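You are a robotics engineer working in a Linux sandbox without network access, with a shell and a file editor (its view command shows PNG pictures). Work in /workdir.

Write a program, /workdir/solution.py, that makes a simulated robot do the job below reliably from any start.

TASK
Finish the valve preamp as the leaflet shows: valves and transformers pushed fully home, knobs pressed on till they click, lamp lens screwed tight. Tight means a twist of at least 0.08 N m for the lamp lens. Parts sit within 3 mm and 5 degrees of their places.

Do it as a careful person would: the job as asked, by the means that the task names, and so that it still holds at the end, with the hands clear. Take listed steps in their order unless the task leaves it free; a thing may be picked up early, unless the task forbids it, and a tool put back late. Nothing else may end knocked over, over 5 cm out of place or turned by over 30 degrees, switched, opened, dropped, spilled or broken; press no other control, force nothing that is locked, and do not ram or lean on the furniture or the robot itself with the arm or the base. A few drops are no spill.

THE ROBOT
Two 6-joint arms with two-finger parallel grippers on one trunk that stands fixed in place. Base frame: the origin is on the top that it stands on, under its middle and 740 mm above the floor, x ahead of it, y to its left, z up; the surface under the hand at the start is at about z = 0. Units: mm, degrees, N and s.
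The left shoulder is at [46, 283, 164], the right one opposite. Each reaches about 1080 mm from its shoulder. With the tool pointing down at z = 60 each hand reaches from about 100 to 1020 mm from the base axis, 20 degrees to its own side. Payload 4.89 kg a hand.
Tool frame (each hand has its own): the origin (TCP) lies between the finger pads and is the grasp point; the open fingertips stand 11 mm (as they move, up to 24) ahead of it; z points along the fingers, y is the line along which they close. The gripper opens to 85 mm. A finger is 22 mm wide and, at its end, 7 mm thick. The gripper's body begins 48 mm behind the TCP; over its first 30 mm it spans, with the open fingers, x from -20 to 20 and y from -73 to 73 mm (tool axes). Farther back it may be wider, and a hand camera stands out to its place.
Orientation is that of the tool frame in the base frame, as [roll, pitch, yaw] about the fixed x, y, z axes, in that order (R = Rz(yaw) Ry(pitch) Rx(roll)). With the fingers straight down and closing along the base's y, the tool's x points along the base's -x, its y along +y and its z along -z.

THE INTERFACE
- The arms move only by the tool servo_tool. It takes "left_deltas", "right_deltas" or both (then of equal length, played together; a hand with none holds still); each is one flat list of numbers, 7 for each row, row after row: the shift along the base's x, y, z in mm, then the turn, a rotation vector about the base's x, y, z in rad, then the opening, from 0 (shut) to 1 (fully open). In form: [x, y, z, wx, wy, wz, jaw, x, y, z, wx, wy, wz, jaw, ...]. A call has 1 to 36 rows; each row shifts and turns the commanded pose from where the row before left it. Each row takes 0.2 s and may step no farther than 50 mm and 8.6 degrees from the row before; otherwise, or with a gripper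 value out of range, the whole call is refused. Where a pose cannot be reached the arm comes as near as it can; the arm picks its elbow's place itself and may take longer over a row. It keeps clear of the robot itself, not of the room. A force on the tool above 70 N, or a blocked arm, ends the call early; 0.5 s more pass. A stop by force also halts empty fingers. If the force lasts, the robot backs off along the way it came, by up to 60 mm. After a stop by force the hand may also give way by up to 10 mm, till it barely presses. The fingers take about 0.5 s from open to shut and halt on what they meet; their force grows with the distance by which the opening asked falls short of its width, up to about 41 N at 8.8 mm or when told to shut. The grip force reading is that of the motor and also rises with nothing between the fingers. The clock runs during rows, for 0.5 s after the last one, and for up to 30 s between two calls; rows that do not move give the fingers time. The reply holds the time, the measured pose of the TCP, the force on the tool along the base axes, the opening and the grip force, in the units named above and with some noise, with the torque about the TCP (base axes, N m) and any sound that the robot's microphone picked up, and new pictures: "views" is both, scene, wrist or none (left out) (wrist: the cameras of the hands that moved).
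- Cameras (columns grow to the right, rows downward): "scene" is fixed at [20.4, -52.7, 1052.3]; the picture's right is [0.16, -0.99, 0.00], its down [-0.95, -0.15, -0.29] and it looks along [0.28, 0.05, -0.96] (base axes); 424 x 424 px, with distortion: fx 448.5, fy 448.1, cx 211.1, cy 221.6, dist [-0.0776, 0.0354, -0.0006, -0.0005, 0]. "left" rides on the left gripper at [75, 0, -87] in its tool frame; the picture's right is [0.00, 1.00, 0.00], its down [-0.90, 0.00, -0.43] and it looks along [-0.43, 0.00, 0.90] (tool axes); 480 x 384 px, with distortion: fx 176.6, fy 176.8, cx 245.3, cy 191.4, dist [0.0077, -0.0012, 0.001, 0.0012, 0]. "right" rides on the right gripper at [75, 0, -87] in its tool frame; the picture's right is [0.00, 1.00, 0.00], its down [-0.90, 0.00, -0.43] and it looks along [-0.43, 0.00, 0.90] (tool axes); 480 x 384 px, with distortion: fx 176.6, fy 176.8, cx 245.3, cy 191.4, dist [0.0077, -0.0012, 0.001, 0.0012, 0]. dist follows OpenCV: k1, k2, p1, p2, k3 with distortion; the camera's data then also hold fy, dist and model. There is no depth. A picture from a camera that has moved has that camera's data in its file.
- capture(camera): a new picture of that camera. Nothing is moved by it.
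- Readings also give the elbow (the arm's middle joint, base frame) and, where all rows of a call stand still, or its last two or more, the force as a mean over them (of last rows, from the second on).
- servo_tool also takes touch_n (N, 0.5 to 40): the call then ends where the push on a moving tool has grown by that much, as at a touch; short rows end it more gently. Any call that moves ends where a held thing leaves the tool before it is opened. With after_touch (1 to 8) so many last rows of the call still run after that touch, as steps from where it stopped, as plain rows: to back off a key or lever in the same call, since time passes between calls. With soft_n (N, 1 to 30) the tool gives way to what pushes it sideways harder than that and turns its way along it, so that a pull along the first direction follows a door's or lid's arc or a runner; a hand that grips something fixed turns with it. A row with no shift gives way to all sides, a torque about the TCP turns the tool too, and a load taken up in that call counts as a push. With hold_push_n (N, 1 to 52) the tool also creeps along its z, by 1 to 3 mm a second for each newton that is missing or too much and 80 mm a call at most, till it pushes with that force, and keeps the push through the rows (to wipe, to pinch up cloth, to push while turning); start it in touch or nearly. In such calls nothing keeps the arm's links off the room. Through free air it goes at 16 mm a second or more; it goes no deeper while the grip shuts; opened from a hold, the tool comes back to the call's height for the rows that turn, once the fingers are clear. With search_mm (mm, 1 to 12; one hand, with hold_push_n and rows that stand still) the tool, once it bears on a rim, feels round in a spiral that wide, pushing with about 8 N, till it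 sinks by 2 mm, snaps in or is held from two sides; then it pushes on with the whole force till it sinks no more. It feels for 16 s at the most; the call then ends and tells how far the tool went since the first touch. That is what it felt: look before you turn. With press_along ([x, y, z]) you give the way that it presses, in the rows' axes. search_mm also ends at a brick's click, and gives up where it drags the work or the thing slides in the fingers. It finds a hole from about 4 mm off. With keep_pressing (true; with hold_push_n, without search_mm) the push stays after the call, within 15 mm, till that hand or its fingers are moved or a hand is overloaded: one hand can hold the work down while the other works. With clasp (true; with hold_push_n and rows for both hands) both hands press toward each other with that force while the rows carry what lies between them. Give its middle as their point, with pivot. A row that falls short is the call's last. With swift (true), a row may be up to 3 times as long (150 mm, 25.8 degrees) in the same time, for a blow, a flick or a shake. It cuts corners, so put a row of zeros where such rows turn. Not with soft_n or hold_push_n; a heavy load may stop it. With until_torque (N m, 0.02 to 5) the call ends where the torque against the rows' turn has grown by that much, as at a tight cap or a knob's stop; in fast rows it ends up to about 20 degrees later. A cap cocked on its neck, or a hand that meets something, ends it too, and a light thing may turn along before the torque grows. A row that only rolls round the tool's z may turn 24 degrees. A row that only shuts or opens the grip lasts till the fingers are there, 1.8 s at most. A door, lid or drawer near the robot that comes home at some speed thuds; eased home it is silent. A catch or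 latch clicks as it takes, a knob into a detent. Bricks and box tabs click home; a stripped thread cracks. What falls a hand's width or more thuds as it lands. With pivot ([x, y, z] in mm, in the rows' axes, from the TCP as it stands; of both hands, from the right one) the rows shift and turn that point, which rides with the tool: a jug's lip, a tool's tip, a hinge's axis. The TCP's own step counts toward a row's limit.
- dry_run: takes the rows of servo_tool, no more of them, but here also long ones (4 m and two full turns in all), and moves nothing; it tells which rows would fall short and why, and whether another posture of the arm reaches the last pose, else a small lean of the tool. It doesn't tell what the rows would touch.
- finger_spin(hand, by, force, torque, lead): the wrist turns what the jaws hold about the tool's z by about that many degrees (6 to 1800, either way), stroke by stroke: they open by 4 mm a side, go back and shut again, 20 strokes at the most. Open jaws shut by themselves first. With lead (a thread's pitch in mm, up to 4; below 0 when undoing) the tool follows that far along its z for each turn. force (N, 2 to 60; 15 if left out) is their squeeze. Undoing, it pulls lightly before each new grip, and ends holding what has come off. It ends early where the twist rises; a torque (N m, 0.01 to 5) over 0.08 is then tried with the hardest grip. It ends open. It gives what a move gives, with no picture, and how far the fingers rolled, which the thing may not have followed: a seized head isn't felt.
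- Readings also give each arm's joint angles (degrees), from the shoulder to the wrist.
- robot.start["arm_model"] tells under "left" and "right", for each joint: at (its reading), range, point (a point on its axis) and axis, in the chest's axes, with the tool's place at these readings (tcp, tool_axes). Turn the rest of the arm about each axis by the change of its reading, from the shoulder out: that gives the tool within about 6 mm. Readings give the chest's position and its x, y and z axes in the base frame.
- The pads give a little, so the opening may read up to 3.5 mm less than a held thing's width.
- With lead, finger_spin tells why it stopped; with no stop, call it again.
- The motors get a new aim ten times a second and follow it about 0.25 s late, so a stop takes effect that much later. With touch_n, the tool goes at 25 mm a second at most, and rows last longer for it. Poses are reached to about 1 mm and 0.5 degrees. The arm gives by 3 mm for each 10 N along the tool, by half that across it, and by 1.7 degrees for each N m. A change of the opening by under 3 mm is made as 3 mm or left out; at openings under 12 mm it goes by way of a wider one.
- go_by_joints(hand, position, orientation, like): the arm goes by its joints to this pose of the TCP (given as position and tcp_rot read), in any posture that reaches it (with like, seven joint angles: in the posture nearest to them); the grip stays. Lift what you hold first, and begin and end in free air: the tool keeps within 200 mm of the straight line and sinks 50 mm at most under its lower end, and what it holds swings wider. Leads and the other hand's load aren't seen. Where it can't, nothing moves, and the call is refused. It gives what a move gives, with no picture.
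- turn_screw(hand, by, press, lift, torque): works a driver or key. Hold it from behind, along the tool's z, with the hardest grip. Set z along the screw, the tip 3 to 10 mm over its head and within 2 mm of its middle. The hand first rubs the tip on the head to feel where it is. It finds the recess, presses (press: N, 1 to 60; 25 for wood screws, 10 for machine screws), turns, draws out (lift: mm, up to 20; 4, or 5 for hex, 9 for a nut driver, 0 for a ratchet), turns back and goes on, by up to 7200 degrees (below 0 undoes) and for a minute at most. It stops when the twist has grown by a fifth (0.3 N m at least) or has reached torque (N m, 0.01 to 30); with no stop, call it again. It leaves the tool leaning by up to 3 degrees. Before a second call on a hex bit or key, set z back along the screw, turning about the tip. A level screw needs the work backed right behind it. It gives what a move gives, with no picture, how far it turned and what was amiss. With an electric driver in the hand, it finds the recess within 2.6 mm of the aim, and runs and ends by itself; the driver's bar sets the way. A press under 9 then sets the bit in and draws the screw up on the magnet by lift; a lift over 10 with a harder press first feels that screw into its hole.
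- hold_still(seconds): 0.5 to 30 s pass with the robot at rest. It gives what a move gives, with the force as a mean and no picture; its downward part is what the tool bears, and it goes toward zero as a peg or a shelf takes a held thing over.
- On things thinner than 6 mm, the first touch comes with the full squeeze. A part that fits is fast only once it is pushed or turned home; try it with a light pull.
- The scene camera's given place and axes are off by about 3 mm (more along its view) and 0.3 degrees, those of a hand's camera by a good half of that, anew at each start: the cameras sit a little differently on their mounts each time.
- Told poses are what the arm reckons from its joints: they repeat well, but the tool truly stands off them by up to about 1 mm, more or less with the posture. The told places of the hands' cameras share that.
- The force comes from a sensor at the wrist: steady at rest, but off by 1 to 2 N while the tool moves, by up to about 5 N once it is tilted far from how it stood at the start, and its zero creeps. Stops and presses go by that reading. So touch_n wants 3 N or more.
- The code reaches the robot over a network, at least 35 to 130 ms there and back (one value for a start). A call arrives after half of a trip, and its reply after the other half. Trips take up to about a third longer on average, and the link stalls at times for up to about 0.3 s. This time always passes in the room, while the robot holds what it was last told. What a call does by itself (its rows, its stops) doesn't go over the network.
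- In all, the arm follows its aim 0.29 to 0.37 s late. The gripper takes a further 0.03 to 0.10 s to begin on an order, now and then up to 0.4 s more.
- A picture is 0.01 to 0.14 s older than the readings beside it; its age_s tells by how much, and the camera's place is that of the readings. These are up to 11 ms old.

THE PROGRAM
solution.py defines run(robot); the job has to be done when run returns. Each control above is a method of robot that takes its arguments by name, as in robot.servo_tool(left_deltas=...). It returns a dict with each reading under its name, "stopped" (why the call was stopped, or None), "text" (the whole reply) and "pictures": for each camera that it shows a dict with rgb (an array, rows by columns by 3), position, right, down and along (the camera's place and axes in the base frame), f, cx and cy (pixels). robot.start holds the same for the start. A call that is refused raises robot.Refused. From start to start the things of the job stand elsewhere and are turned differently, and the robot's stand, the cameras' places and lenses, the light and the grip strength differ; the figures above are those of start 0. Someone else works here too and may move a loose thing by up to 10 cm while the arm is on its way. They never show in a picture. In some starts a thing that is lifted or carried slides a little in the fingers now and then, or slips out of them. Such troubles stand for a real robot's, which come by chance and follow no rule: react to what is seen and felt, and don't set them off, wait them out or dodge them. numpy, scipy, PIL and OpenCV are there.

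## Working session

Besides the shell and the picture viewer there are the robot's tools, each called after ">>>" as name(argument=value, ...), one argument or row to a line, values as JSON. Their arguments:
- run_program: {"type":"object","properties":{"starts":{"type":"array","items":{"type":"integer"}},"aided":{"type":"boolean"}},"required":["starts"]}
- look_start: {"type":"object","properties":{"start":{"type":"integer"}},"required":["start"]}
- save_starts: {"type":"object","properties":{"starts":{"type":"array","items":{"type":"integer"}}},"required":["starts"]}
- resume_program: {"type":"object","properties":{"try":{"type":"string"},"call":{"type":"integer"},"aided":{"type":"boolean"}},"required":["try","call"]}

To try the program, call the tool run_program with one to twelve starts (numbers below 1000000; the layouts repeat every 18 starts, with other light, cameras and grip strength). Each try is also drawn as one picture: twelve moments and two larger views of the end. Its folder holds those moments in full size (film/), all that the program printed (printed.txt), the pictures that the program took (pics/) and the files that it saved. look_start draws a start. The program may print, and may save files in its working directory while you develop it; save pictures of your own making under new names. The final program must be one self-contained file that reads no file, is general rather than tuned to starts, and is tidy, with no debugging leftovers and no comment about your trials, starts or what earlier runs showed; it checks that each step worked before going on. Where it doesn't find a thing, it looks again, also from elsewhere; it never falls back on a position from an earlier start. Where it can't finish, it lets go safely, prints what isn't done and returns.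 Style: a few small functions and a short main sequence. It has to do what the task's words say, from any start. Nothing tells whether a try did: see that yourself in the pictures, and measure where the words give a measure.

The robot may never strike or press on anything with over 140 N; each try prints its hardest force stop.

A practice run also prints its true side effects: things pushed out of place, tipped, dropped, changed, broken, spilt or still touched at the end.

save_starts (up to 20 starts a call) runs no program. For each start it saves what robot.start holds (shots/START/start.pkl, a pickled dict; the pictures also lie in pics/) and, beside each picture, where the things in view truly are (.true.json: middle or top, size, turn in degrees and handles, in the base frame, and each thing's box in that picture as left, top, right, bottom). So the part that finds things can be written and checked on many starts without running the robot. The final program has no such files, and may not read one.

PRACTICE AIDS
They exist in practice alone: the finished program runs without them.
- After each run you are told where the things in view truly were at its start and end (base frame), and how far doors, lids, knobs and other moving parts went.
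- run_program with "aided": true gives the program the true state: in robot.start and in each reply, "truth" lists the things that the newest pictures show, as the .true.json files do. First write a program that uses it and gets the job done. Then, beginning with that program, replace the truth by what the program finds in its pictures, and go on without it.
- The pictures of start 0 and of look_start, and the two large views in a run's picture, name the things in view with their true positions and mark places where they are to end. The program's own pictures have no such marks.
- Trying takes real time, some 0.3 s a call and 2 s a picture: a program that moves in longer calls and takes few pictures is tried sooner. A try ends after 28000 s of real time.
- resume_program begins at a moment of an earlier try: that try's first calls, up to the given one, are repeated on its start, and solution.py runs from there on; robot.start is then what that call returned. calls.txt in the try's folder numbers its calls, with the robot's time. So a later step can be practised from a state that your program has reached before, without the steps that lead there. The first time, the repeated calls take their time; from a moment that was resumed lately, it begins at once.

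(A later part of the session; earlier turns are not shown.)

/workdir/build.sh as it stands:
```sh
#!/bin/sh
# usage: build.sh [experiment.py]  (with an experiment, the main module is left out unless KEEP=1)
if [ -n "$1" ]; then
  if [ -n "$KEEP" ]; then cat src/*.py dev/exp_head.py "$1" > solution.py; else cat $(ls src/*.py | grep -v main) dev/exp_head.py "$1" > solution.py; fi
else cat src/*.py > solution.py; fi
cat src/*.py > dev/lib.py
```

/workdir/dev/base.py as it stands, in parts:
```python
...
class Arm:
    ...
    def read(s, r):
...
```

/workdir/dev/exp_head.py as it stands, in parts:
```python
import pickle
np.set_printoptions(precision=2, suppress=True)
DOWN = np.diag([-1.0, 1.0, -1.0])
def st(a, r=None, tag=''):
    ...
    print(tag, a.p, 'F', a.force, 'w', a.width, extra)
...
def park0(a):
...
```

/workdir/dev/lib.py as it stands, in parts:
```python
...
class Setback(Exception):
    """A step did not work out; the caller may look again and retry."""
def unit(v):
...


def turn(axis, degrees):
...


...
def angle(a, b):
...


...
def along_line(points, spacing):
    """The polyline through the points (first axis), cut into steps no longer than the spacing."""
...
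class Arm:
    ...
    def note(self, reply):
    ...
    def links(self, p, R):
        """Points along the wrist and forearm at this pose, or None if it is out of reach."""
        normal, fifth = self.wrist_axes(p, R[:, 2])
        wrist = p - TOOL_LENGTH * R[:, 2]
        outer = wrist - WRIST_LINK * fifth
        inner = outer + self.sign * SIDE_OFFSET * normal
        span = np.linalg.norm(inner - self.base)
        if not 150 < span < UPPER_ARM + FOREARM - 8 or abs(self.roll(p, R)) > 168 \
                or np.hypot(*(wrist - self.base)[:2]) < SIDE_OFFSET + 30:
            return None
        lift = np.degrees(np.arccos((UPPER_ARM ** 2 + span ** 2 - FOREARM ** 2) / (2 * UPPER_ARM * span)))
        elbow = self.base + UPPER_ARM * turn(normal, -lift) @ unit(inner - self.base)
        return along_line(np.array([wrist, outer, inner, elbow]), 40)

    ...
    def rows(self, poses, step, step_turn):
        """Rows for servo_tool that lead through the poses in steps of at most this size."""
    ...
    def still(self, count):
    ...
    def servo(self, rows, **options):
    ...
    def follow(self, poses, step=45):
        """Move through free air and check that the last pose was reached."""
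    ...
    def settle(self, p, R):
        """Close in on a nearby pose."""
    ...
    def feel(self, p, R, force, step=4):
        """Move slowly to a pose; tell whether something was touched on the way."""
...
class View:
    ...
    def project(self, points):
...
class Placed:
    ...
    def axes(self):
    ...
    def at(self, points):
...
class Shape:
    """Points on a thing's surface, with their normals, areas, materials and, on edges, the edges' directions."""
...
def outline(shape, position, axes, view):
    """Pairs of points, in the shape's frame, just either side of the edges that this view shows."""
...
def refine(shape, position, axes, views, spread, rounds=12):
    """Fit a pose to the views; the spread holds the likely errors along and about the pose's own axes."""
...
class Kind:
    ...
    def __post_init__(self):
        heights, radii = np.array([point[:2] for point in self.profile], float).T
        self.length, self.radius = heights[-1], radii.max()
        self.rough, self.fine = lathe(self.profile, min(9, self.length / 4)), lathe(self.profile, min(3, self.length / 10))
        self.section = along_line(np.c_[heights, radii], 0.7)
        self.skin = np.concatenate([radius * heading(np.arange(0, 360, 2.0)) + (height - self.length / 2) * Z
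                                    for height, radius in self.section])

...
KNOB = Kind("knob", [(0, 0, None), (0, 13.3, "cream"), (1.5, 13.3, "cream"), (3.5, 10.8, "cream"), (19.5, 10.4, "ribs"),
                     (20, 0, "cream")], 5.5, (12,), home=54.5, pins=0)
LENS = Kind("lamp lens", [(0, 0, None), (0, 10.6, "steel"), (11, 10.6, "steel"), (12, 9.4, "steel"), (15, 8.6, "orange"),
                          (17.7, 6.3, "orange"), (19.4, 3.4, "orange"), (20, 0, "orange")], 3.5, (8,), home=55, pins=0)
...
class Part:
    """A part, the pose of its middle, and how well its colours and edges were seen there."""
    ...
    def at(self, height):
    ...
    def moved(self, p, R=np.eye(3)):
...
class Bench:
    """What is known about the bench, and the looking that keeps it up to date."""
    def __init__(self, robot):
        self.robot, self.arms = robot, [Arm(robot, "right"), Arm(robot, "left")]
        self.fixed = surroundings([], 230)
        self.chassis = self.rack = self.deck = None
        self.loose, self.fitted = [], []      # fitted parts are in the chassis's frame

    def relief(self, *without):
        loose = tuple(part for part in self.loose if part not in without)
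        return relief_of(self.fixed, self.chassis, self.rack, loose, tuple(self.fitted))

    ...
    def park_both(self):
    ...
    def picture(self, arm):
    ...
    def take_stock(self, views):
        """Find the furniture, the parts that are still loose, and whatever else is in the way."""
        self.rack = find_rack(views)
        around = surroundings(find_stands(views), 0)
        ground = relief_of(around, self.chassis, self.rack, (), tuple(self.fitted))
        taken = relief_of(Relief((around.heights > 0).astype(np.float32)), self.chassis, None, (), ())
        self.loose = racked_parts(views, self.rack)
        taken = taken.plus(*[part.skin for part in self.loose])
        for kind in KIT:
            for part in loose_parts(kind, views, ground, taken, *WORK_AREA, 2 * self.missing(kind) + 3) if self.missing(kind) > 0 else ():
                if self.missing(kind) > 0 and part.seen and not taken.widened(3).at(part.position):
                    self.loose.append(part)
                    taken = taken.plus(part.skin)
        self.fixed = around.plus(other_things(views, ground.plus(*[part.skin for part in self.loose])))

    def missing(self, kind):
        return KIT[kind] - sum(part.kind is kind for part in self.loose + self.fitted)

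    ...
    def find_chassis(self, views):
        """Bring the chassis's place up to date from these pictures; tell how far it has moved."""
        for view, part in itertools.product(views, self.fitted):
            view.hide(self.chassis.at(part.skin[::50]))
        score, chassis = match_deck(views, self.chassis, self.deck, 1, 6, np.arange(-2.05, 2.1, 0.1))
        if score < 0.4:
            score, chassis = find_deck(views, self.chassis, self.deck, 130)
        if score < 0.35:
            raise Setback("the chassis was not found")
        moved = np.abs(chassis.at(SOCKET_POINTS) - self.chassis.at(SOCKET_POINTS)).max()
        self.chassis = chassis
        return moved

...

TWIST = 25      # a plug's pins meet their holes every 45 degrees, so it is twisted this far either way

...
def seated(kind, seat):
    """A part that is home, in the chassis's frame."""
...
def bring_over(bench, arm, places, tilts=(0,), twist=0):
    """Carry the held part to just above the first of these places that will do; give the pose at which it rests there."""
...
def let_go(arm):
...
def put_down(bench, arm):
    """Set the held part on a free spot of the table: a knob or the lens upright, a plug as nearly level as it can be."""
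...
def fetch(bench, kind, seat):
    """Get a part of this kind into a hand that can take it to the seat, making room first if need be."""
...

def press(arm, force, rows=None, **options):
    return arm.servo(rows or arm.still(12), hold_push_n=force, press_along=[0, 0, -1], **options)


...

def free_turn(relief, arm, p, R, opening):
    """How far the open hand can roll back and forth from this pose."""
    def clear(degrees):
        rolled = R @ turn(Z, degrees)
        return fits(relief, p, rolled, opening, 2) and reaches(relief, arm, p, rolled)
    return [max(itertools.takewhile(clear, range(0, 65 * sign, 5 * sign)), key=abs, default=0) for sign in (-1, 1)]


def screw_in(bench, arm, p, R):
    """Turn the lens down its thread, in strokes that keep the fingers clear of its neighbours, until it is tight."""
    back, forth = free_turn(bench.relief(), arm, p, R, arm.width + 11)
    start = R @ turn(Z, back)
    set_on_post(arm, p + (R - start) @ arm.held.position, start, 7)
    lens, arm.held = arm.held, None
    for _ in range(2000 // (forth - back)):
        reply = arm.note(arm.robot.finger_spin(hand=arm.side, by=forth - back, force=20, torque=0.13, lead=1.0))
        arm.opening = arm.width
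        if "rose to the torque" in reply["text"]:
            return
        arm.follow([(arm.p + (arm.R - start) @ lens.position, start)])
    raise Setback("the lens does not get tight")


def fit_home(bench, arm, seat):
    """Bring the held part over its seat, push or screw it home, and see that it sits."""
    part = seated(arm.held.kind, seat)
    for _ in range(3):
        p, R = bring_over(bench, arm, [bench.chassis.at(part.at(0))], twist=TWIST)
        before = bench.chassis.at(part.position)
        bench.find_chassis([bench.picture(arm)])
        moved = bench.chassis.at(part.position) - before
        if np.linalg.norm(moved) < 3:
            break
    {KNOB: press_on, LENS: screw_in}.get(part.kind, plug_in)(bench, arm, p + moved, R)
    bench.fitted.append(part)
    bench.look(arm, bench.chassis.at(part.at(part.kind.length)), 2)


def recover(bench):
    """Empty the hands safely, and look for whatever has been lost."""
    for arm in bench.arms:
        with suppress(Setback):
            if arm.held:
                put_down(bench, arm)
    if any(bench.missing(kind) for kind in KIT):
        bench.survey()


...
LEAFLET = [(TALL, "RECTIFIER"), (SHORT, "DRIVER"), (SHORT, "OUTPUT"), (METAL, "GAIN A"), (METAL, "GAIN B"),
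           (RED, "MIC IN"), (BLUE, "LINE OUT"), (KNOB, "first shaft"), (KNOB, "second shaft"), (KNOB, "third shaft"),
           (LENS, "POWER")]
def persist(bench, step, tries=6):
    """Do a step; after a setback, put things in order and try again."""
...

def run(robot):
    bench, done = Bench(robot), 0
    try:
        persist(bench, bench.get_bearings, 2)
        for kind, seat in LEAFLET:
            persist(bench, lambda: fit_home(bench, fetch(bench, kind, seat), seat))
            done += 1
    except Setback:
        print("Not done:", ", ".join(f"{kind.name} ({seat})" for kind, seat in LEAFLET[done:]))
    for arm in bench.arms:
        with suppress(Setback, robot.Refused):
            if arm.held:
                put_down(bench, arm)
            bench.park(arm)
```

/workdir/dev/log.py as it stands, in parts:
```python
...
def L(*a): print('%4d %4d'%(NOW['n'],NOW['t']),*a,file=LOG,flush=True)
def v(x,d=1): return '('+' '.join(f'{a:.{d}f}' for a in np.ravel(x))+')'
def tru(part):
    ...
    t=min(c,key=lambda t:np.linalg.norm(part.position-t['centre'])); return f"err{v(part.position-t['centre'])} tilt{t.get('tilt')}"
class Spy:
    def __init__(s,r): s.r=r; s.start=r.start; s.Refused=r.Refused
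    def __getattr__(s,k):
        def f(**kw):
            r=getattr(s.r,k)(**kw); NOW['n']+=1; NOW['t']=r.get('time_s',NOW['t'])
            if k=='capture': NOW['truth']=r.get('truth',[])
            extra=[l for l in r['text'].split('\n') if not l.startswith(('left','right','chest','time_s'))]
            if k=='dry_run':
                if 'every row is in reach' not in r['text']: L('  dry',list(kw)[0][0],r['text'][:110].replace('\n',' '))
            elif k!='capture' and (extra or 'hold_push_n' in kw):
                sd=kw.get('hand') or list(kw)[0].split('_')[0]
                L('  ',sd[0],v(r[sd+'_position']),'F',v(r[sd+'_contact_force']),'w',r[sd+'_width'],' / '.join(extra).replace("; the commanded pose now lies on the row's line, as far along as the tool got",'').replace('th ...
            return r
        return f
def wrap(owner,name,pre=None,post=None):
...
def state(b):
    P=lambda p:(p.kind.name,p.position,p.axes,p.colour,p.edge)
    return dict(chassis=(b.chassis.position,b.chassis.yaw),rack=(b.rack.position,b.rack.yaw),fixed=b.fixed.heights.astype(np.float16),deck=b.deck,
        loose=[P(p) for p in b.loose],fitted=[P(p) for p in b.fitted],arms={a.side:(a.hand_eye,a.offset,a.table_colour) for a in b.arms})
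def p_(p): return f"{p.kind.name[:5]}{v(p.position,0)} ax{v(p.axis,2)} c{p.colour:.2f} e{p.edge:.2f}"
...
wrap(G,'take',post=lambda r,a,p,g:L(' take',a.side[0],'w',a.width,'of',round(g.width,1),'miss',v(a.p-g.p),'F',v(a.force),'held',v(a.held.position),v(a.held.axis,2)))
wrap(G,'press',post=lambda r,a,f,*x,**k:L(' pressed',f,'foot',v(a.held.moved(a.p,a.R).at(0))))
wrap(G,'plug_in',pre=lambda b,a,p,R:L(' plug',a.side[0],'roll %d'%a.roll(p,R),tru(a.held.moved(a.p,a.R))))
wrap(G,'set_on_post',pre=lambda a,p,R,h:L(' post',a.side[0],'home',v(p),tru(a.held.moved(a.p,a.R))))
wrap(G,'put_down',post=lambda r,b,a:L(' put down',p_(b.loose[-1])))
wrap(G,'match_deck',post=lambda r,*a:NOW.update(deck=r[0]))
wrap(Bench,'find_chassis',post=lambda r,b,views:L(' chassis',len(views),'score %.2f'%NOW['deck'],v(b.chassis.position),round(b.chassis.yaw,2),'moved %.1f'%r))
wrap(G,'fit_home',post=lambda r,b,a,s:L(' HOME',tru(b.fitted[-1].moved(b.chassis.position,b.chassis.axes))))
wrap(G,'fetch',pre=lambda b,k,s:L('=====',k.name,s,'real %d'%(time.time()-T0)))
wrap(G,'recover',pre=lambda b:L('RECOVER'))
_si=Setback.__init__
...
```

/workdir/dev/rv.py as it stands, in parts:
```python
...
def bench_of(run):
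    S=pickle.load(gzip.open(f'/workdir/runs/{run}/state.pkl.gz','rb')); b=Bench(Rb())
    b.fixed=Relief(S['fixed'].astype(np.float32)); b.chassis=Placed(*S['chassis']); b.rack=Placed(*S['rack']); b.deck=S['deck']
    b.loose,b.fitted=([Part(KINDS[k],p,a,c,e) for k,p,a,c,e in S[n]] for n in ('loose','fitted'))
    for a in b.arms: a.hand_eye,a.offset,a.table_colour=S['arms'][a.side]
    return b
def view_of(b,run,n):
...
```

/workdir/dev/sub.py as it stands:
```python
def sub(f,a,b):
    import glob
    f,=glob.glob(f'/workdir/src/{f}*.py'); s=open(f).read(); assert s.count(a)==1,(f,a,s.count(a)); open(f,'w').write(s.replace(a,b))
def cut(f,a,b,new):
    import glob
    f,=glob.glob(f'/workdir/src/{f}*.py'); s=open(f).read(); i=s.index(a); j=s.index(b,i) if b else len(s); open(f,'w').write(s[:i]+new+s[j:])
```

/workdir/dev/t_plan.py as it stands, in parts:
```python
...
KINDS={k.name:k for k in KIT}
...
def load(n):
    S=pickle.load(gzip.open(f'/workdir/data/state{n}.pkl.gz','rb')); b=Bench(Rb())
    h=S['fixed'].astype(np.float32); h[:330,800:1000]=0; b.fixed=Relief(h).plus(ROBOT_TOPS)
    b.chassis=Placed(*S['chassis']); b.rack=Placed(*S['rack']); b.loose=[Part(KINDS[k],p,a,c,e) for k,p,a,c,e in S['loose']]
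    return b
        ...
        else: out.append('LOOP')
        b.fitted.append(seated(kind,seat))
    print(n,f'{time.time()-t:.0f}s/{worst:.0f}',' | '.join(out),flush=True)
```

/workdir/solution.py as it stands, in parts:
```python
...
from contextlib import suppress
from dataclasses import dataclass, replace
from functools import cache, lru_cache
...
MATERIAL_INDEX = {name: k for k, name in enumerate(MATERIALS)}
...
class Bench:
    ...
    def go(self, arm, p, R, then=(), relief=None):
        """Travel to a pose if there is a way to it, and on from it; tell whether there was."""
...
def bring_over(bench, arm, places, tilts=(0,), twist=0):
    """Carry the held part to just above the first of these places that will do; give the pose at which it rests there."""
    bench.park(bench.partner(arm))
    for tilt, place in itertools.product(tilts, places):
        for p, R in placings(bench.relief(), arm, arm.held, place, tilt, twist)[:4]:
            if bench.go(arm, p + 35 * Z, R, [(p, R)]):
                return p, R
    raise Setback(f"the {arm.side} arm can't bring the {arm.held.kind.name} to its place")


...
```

>>> resume_program(
  try="020_start0",
  call=155,
  aided=true,
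)

```text
start 0: the program ran to its end; ended at 308 s after 6 calls; force stops 0; side effects: none; picture: runs/021_start0/film.png
truly, at the start (base frame, mm): tall glass valve middle [465.0, -95.0, 62.0], turned -90.0 degrees; short glass valve middle [283.0, -70.0, 19.0], turned 169.0 degrees; short glass valve middle [196.0, -70.0, 16.0], turned -170.0 degrees; transformer module middle [486.0, 76.0, 17.0], turned -110.0 degrees; metal valve middle [287.0, 5.0, 19.0], turned 118.0 degrees; metal valve middle [314.0, -207.0, 16.0], turned -160.0 degrees; transformer module middle [572.0, -221.0, 17.0], turned -176.0 degrees; control knob middle [125.0, -1.0, 10.0], turned 14.0 degrees; control knob middle [224.0, 62.0, 10.0], turned 69.0 degrees; control knob middle [57.0, -69.0, 10.0], turned 136.0 degrees; lamp lens middle [175.0, 74.0, 10.0], turned -156.0 degrees; leaflet middle [634.0, 90.0, 133.0], turned -90.0 degrees; preamp chassis middle [350.0, 205.0, 52.0], turned -90.0 degrees; tweeter middle [470.0, -275.0, 12.0], turned -90.0 degrees; felt block middle [470.0, -365.0, 13.0], turned -90.0 degrees; woofer middle [380.0, -275.0, 19.0], turned -90.0 degrees
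truly, at the end (base frame, mm): tall glass valve middle [405.0, 235.0, 94.0], turned 91.0 degrees; short glass valve middle [283.0, -70.0, 19.0], turned 169.0 degrees; short glass valve middle [196.0, -70.0, 16.0], turned -170.0 degrees; transformer module middle [486.0, 76.0, 17.0], turned -110.0 degrees; metal valve middle [287.0, 5.0, 19.0], turned 118.0 degrees; metal valve middle [314.0, -207.0, 16.0], turned -160.0 degrees; transformer module middle [572.0, -221.0, 17.0], turned -176.0 degrees; control knob middle [125.0, -1.0, 10.0], turned 14.0 degrees; control knob middle [224.0, 62.0, 10.0], turned 69.0 degrees; control knob middle [57.0, -69.0, 10.0], turned 136.0 degrees; lamp lens middle [175.0, 74.0, 10.0], turned -156.0 degrees; preamp chassis middle [350.0, 205.0, 52.0], turned -90.0 degrees; leaflet middle [634.0, 90.0, 133.0], turned -90.0 degrees; yellow band t-shirt middle [578.0, 645.0, 35.0], its own corners (two of the hem, then the upper outer ends) [[659.0, 640.0, 2.0], [583.0, 622.0, 1.0], [562.0, 743.0, 1.0], [639.0, 572.0, 3.0]], the middle of its top edge [486.0, 698.0, 2.0], 17% lying open; valve rack middle [370.0, -95.0, 10.0], turned -90.0 degrees
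['stopped', 'text', 'time_s', 'left_position', 'left_tcp_rot', 'left_contact_force', 'left_mean force', 'left_moment', 'left_width', 'left_grasp_force', 'left_joint angles', 'left_elbow', 'right_position', 'right_tcp_rot', 'right_contact_force', 'right_mean force', 'right_moment', 'right_width', 'right_grasp_force', 'right_joint angles', 'right_elbow', "right joints allow a turn about the tool's z of", 'chest position', 'chest axes', 'heard', 'truth', 'pictures', 'arm_model']
start [404.2, 234.7, 117.5] [-6.5, -5.8, 35.2] [-0.09, 0.09, -0.07] 42.9 None
still [404.2, 234.7, 117.5] [-6.5, -5.9, 35.3] [-0.08, 0.09, -0.08] 42.9 None
open [404.3, 234.2, 117.4] [-0.1, 0.1, -0.7] [-0.01, 0.0, 0.0] 53.6 None
open [404.3, 234.2, 117.5] [-0.2, 0.1, -0.7] [0.01, -0.01, 0.0] 53.6 None
up30 [403.9, 234.3, 129.1] [-0.3, -0.4, -1.4] [0.06, -0.04, 0.0] 53.6 None
up30 [403.9, 234.1, 159.4] [0.0, -0.4, -1.1] [0.07, 0.0, -0.01] 53.6 None
up30 [403.8, 234.0, 189.0] [-0.3, 0.4, -1.6] [-0.06, -0.03, -0.01] 85.1 None
```

```bash
cd /workdir/dev; cat vw.py off.py; cat > t_hover.py <<'E'
from rv import *
ims=[]
for a in sys.argv[1:]:
    run,n=a.split(':'); b=bench_of(run); v=view_of(b,run,int(n)); arm=v.arm
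    im=np.clip(np.exp(v.log)-10,0,255).astype(np.uint8)
    S=3; im=cv2.resize(im,None,fx=S,fy=S,interpolation=cv2.INTER_CUBIC)
    part=arm.held.moved(arm.p,arm.R)
    pts=outline(part.kind.fine,part.position,part.axes,v).mean(0)@part.axes.T+part.position
    for u,w in (v.project(pts)+.5)*S-.5: cv2.circle(im,(int(u),int(w)),1,(0,255,0),-1)
    ims.append(im[110*S:310*S,165*S:325*S])
cv2.imwrite('/workdir/pics/v.png',np.hstack(ims)[...,::-1])
E
python t_hover.py 020_start0:148 020_start7:149 020_start7:286
```

```text
import sys,pickle,cv2,numpy as np
from show import mont
def ld(run,n):
    d=pickle.load(open(f'/workdir/runs/{run}/v{int(n):04d}.pkl','rb')); d['rgb']=cv2.imdecode(d['rgb'],1); return d
if __name__=='__main__':
    ims=[]
    for a in sys.argv[2:]:
        im=ld(sys.argv[1],a)['rgb']; im=np.clip(255*(im/max(60,np.percentile(im,99.5)))**.75,0,255).astype(np.uint8); ims.append(im[60:330,90:400])
    mont(ims,4,1.3)
import sys,pickle,time; sys.path.insert(0,'/workdir/dev')
from lib import *
from show import mont
np.set_printoptions(precision=2,suppress=True,linewidth=160)
SETS=[0,1,3,4,6,7,8,9,10,12,13,15,16,17]
class FakeArm:
    def __init__(s,side): s.side=side; s.offset=np.zeros(3); s.hand_eye=np.zeros(6)
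def mkview(arms,p):
    a=arms[p['side']]; a.p=p['p']+a.offset; a.R=p['R']; a.width=p['width']; v=View(a,p); v.rgb=p['rgb']; v.part=p.get('part'); return v
def loadset(n,kinds=('survey','cal','close'),cal=True,colours=True):
    D=pickle.load(open(f'/workdir/data/set{n}.pkl','rb')); arms={s:FakeArm(s) for s in ('left','right')}
    if cal:
        C=pickle.load(open(f'/workdir/data/cal{n}.pkl','rb')); D['chassis']=Placed(*C['chassis'])
        for s in arms: arms[s].hand_eye,arms[s].offset,arms[s].table_colour=C[s]
    for k in kinds:
        D[k]=[mkview(arms,p) for p in D[k]]
        if cal and colours:
            for v in D[k]: v.sort_colours()
    D['arms']=arms
    return D
```

View /workdir/pics/v.png

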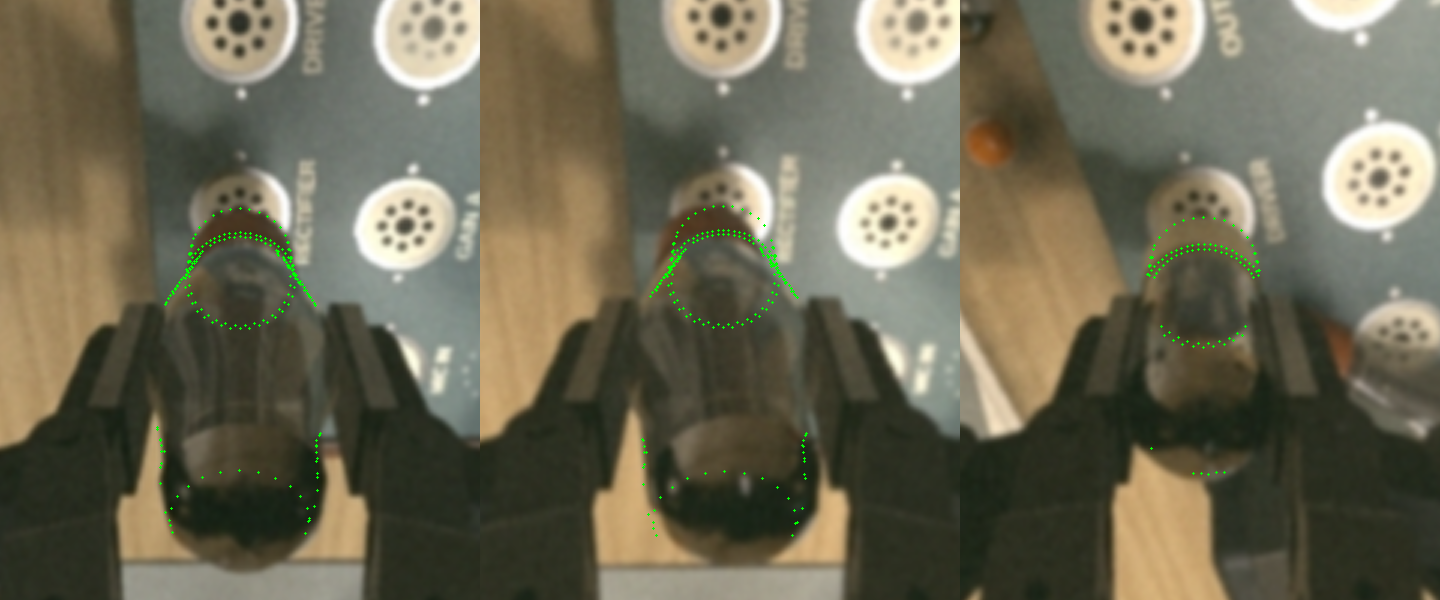

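```bash
cd /workdir/dev
python - <<'E'
from sub import *
sub('10',"return along_line(np.array([wrist, outer, inner, elbow]), 40)","return along_line(np.array([wrist, outer - 45 * fifth, outer, inner, elbow]), 40)")
sub('40',"""        self.section = along_line""","""        self.base = Shape(*[column[self.fine.points[:, 2] + self.length / 2 < 33] for column in vars(self.fine).values()])
        self.section = along_line""")
cut('80','def press(arm','def free_turn','''def press(arm, force, rows, **options):
    return arm.servo(rows, hold_push_n=force, press_along=[0, 0, -1], **options)


def click_home(arm):
    """Push the held part home and ease off; tell whether it clicked, or else whether it withstands a light pull."""
    clicked = "snap" in press(arm, 36, arm.still(12))["text"]
    press(arm, 1, arm.still(12))
    return clicked or arm.feel(arm.p + 6 * Z, arm.R, 6, step=0.7)


def check_hold(arm, view):
    """Note how the part now sits in the fingers, from where the picture shows its base."""
    held, part = arm.held, arm.held.moved(arm.p, arm.R)
    position, _, colour, edge = refine(held.kind.base, part.position, part.axes, [view], (3, 3, 0, 0, 0, 0))
    shift = (position - part.position) @ arm.R
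    if held.kind.pins:      # a plug swings about the pads
        pads, base = held.at(held.kind.hold + 12), held.at(18)
        swing = Rotation.from_rotvec(np.cross(unit(base - pads), unit(base + shift - pads))).as_matrix()
        arm.held = held.moved(pads - swing @ pads, swing)
    else:
        arm.held = held.moved(shift * X)


def take_aim(bench, arm, part, R):
    """Look at the chassis and the held part; give the pose near R at which that part is home."""
    view = bench.picture(arm)
    if bench.find_chassis([view]) > 4:
        bring_over(bench, arm, [bench.chassis.at(part.at(0))], twist=TWIST)
        return take_aim(bench, arm, part, arm.R)
    check_hold(arm, view)
    R = Rotation.align_vectors([Z], [R @ arm.held.axis])[0].as_matrix() @ R
    return bench.chassis.at(part.position) - R @ arm.held.position, R


def plug_in(bench, arm, p, R):
    """Set the spigot into the socket, twist until the pins drop in, and push; tell whether the plug is home."""
    start = turn(Z, -TWIST) @ R
    lever = start @ arm.held.at(0)
    p = p + R @ arm.held.at(0) - lever
    arm.follow([(p + 28 * Z, start)], 8)
    arm.settle(p + 26 * Z, start)
    arm.feel(p + 4 * Z, start, 4, step=1.5)
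    landed = arm.p[2]
    twisting = arm.still(2) + arm.rows([(arm.p, turn(Z, 2 * TWIST + 4) @ arm.R)], 1, 2)
    press(arm, 5, twisting, until_torque=0.12, pivot=lever.tolist())
    press(arm, 7, arm.still(6))
    if arm.p[2] < max(landed - 5, p[2] + 6.5) and click_home(arm):
        let_go(arm)
        return True
    arm.held = arm.held.moved(np.clip(landed - p[2] - SPIGOT_ON_TOP, -6, 6) * Z)
    return False


def set_on_post(arm, p, R, height):
    """Lower a knob or the lens onto its post, feeling round for it if need be; tell whether it sank to this height."""
    arm.settle(p + 20 * Z, R)
    arm.feel(p, R, 4, step=1.5)
    if arm.p[2] > p[2] + height:
        press(arm, 8, arm.still(12), search_mm=5)
    return arm.p[2] < p[2] + height


def press_on(bench, arm, p, R):
    """Push a knob onto its shaft; tell whether it is home."""
    return set_on_post(arm, p, R, 8) and click_home(arm) and bool(let_go(arm))


''')
cut('80','def screw_in','def recover','''def screw_in(bench, arm, p, R):
    """Turn the lens down its thread, in strokes that keep the fingers clear of its neighbours; tell whether it is tight."""
    back, forth = free_turn(bench.relief(), arm, p, R, arm.width + 11)
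    start = turn(-Z, back) @ R
    if not set_on_post(arm, p + (R - start) @ arm.held.position, start, 7):
        return False
    lens, arm.held = arm.held, None
    for _ in range(2000 // (forth - back)):
        reply = arm.note(arm.robot.finger_spin(hand=arm.side, by=forth - back, force=20, torque=0.13, lead=1.0))
        arm.opening = arm.width
        if "rose to the torque" in reply["text"]:
            return True
        arm.follow([(arm.p + (arm.R - start) @ lens.position, start)])
    raise Setback("the lens does not get tight")


def fit_home(bench, arm, seat):
    """Bring the held part over its seat and push or screw it home."""
    part = seated(arm.held.kind, seat)
    p, R = bring_over(bench, arm, [bench.chassis.at(part.at(0))], twist=TWIST)
    for aside in (0, 0, 2.5, -2.5, 5, -5):      # the camera judges least well along the tool's x
        p, R = take_aim(bench, arm, part, R)
        if {KNOB: press_on, LENS: screw_in}.get(part.kind, plug_in)(bench, arm, p + aside * R[:, 0], R):
            bench.fitted[seat] = part
            return
        arm.follow([(np.r_[arm.p[:2], p[2] + 35], arm.R), (p + 35 * Z, R)], 8)
    raise Setback(f"the {part.kind.name} did not go home at {seat}")


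''')
sub('75','TWIST = 25 ','SPIGOT_ON_TOP = 14      # how far above home a plug stands when its spigot misses the hole\nTWIST = 25 ')
sub('70','self.loose, self.fitted = [], []      # fitted parts are in the chassis\'s frame','self.loose, self.fitted = [], {}      # fitted parts are kept by seat, in the chassis\'s frame')
sub('70','loose, tuple(self.fitted))','loose, tuple(self.fitted.values()))')
sub('70','(), tuple(self.fitted))','(), tuple(self.fitted.values()))')
sub('70','self.loose + self.fitted)','[*self.loose, *self.fitted.values()])')
sub('70','itertools.product(views, self.fitted)','itertools.product(views, self.fitted.values())')
cut('90','def run(',None,'''def run(robot):
    bench = Bench(robot)
    try:
        persist(bench, bench.get_bearings, 2)
        for kind, seat in LEAFLET:
            persist(bench, lambda: fit_home(bench, fetch(bench, kind, seat), seat))
    except Setback:
        print("Not done:", ", ".join(f"{kind.name} ({seat})" for kind, seat in LEAFLET if seat not in bench.fitted))
    for arm in bench.arms:
        with suppress(Setback, robot.Refused):
            if arm.held:
                put_down(bench, arm)
    with suppress(Setback, robot.Refused):
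        bench.park_both()
''')
s=open('log.py').read()
s=s.replace("fitted=[P(p) for p in b.fitted]","fitted={}")
s=s.replace("tru(b.fitted[-1].moved(b.chassis.position,b.chassis.axes))","''")
s=s.replace("""if not l.startswith(('left','right','chest','time_s'))]
            if k=='dry_run':
                if 'every row is in reach' not in r['text']: L('  dry',list(kw)[0][0],r['text'][:110].replace('\\n',' '))""",
"""if not l.startswith(('left','right','chest','time_s','stops so far','hardest press'))]
            if k=='dry_run': NOW['dry']=NOW.get('dry',0)+('every row is in reach' not in r['text'])""")
s=s.replace("'real %d'%(time.time()-T0)))\nwrap(G,'recover'","'real %d'%(time.time()-T0),'dry',NOW.get('dry')))\nwrap(G,'recover'")
s=s.replace("wrap(G,'put_down'","""def hold0(a,vw): NOW['h0']=a.held; NOW['e0']=tru(a.held.moved(a.p,a.R))
wrap(G,'check_hold',pre=hold0,post=lambda r,a,vw:L(' hold c%.2f e%.2f'%NOW['fit'][2:],'foot',v(a.held.at(0)-NOW['h0'].at(0)),'tilt %.1f'%angle(a.held.axis,-Z),'w',a.width,'before',NOW['e0'],'after',tru(a.held.moved(a.p,a.R))))
wrap(G,'put_down'""")
s=s.replace("wrap(G,'press',post=lambda r,a,f,*x,**k:L(' pressed',f,'foot',v(a.held.moved(a.p,a.R).at(0))))\n","")
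s=s.replace("'w',r[sd+'_width'],","'w',r[sd+'_width'],'P%s'%kw.get('hold_push_n',''),('foot %.1f'%foot(sd,r)),")
s=s.replace("class Spy:","""def foot(sd,r):
    a=BENCH[0].arms[sd=='left']
    return (r[sd+'_position']+a.offset+a.R@a.held.at(0))[2]-BENCH[0].chassis.position[2] if a.held else 0
class Spy:""")
s=s.replace(".replace('the force on the tool changed by as much as was asked','touch')",".replace('the force on the tool changed by as much as was asked','touch').replace('; the commanded pose is now the measured one','')")
open('log.py','w').write(s)
s=open('rv.py').read()
s=s.replace("b.loose,b.fitted=([Part(KINDS[k],p,a,c,e) for k,p,a,c,e in S[n]] for n in ('loose','fitted'))","b.loose=[Part(KINDS[k],p,a,c,e) for k,p,a,c,e in S['loose']]")
open('rv.py','w').write(s)
s=open('t_plan.py').read()
s=s.replace("b.fitted.append(seated(kind,seat))","b.fitted[seat]=seated(kind,seat)")
open('t_plan.py','w').write(s)
E
cd ..; KEEP=1 ./build.sh dev/log.py; cd dev; cat > t_hold.py <<'E'
from rv import *
import lib
for a in sys.argv[1:]:
    run,n=a.split(':'); b=bench_of(run); v=view_of(b,run,int(n)); arm=v.arm; h=arm.held; part=h.moved(arm.p,arm.R)
    print(a,h.kind.name,[np.round(x,2) for x in refine(h.kind.base,part.position,part.axes,[v],(3,3,0,0,0,0))[2:]],end=' ')
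    check_hold(arm,v); print(arm.held.at(0)-h.at(0),angle(arm.held.axis,-Z))
E
python t_hold.py 020_start0:148 020_start7:149 020_start7:286 020_start5:$(grep " chassis 1" ../runs/020_start5/log.txt | awk '{print $1}')
```

```text
020_start0:148 tall glass valve [np.float64(0.18), np.float64(0.43)] [-1.61  0.7  -0.02] 1.47713299444155
020_start7:149 tall glass valve [np.float64(0.22), np.float64(0.38)] [-1.16 -5.57 -0.24] 4.842183482707211
020_start7:286 short glass valve [np.float64(0.5), np.float64(0.31)] [10.63 -1.5  -1.05] 11.101529157774397
020_start5:144 tall glass valve [np.float64(0.1), np.float64(0.38)] [-1.79 -0.92 -0.03] 1.6965706486766794
```

```bash
cd /workdir/dev; python - <<'E'
from sub import *
sub('40',"""        self.base = Shape(*[column[self.fine.points[:, 2] + self.length / 2 < 33] for column in vars(self.fine).values()])
""","""        low = (self.fine.points[:, 2] + self.length / 2 < 32.1) & (self.fine.materials != MATERIAL_INDEX["pins"])
        self.base = Shape(*[column[low] for column in vars(self.fine).values()])
""")
cut('80','def check_hold','def plug_in','''def check_hold(arm, views):
    """Note how the part now sits in the fingers, from where the hand's own pictures show its base."""
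    held, part = arm.held, arm.held.moved(arm.p, arm.R)
    views = [copy(view) for view in views]
    for view in views:      # the part rides with the camera; only what is behind it changes
        view.origin, view.axes = views[-1].origin, views[-1].axes
    position, _, colour, edge = refine(held.kind.base, part.position, part.axes, views, (3, 3, 0, 0, 0, 0))
    shift = (position - part.position) @ arm.R
    if held.kind.pins:      # a plug swings about the pads
        pads, base = held.at(held.kind.hold + 12), held.at(18)
        swing = Rotation.from_rotvec(np.cross(unit(base - pads), unit(base + shift - pads))).as_matrix()
        arm.held = held.moved(pads - swing @ pads, swing)
    else:
        arm.held = held.moved(shift * X)


def take_aim(bench, arm, part, p, R):
    """Come down over the seat, looking at the held part and the chassis; give the pose at which the part is home."""
    views = []
    for height in (80, 55, 30):
        arm.follow([(p + height * Z, R)], 15)
        views.append(bench.picture(arm))
    check_hold(arm, views)
    bench.find_chassis(views)
    R = Rotation.align_vectors([Z], [R @ arm.held.axis])[0].as_matrix() @ R
    return bench.chassis.at(part.position) - R @ arm.held.position, R


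''')
sub('80',"p, R = take_aim(bench, arm, part, R)","p, R = take_aim(bench, arm, part, p, R)")
sub('80',"arm.follow([(np.r_[arm.p[:2], p[2] + 35], arm.R), (p + 35 * Z, R)], 8)","arm.shift(30 * Z, 8)")
sub('80',"if bench.go(arm, p + 35 * Z, R, [(p, R)]):","if bench.go(arm, p + (80 if twist else 35) * Z, R, [(p, R)]):")
sub('00',"from dataclasses","from copy import copy\nfrom dataclasses")
s=open('log.py').read()
s=s.replace("wrap(G,'put_down'","""_ch=check_hold
def check_hold(a,vw):
    h=a.held; _ch(a,vw)
    if not NOW.get('again'): a.held=h
    NOW['again']=True
wrap(G,'fit_home',pre=lambda *a:NOW.update(again=False))
wrap(G,'put_down'""")
open('log.py','w').write(s)
E
cd ..; KEEP=1 ./build.sh dev/log.py; python -c "import ast;ast.parse(open('solution.py').read())"
```

```text
(no output)
```

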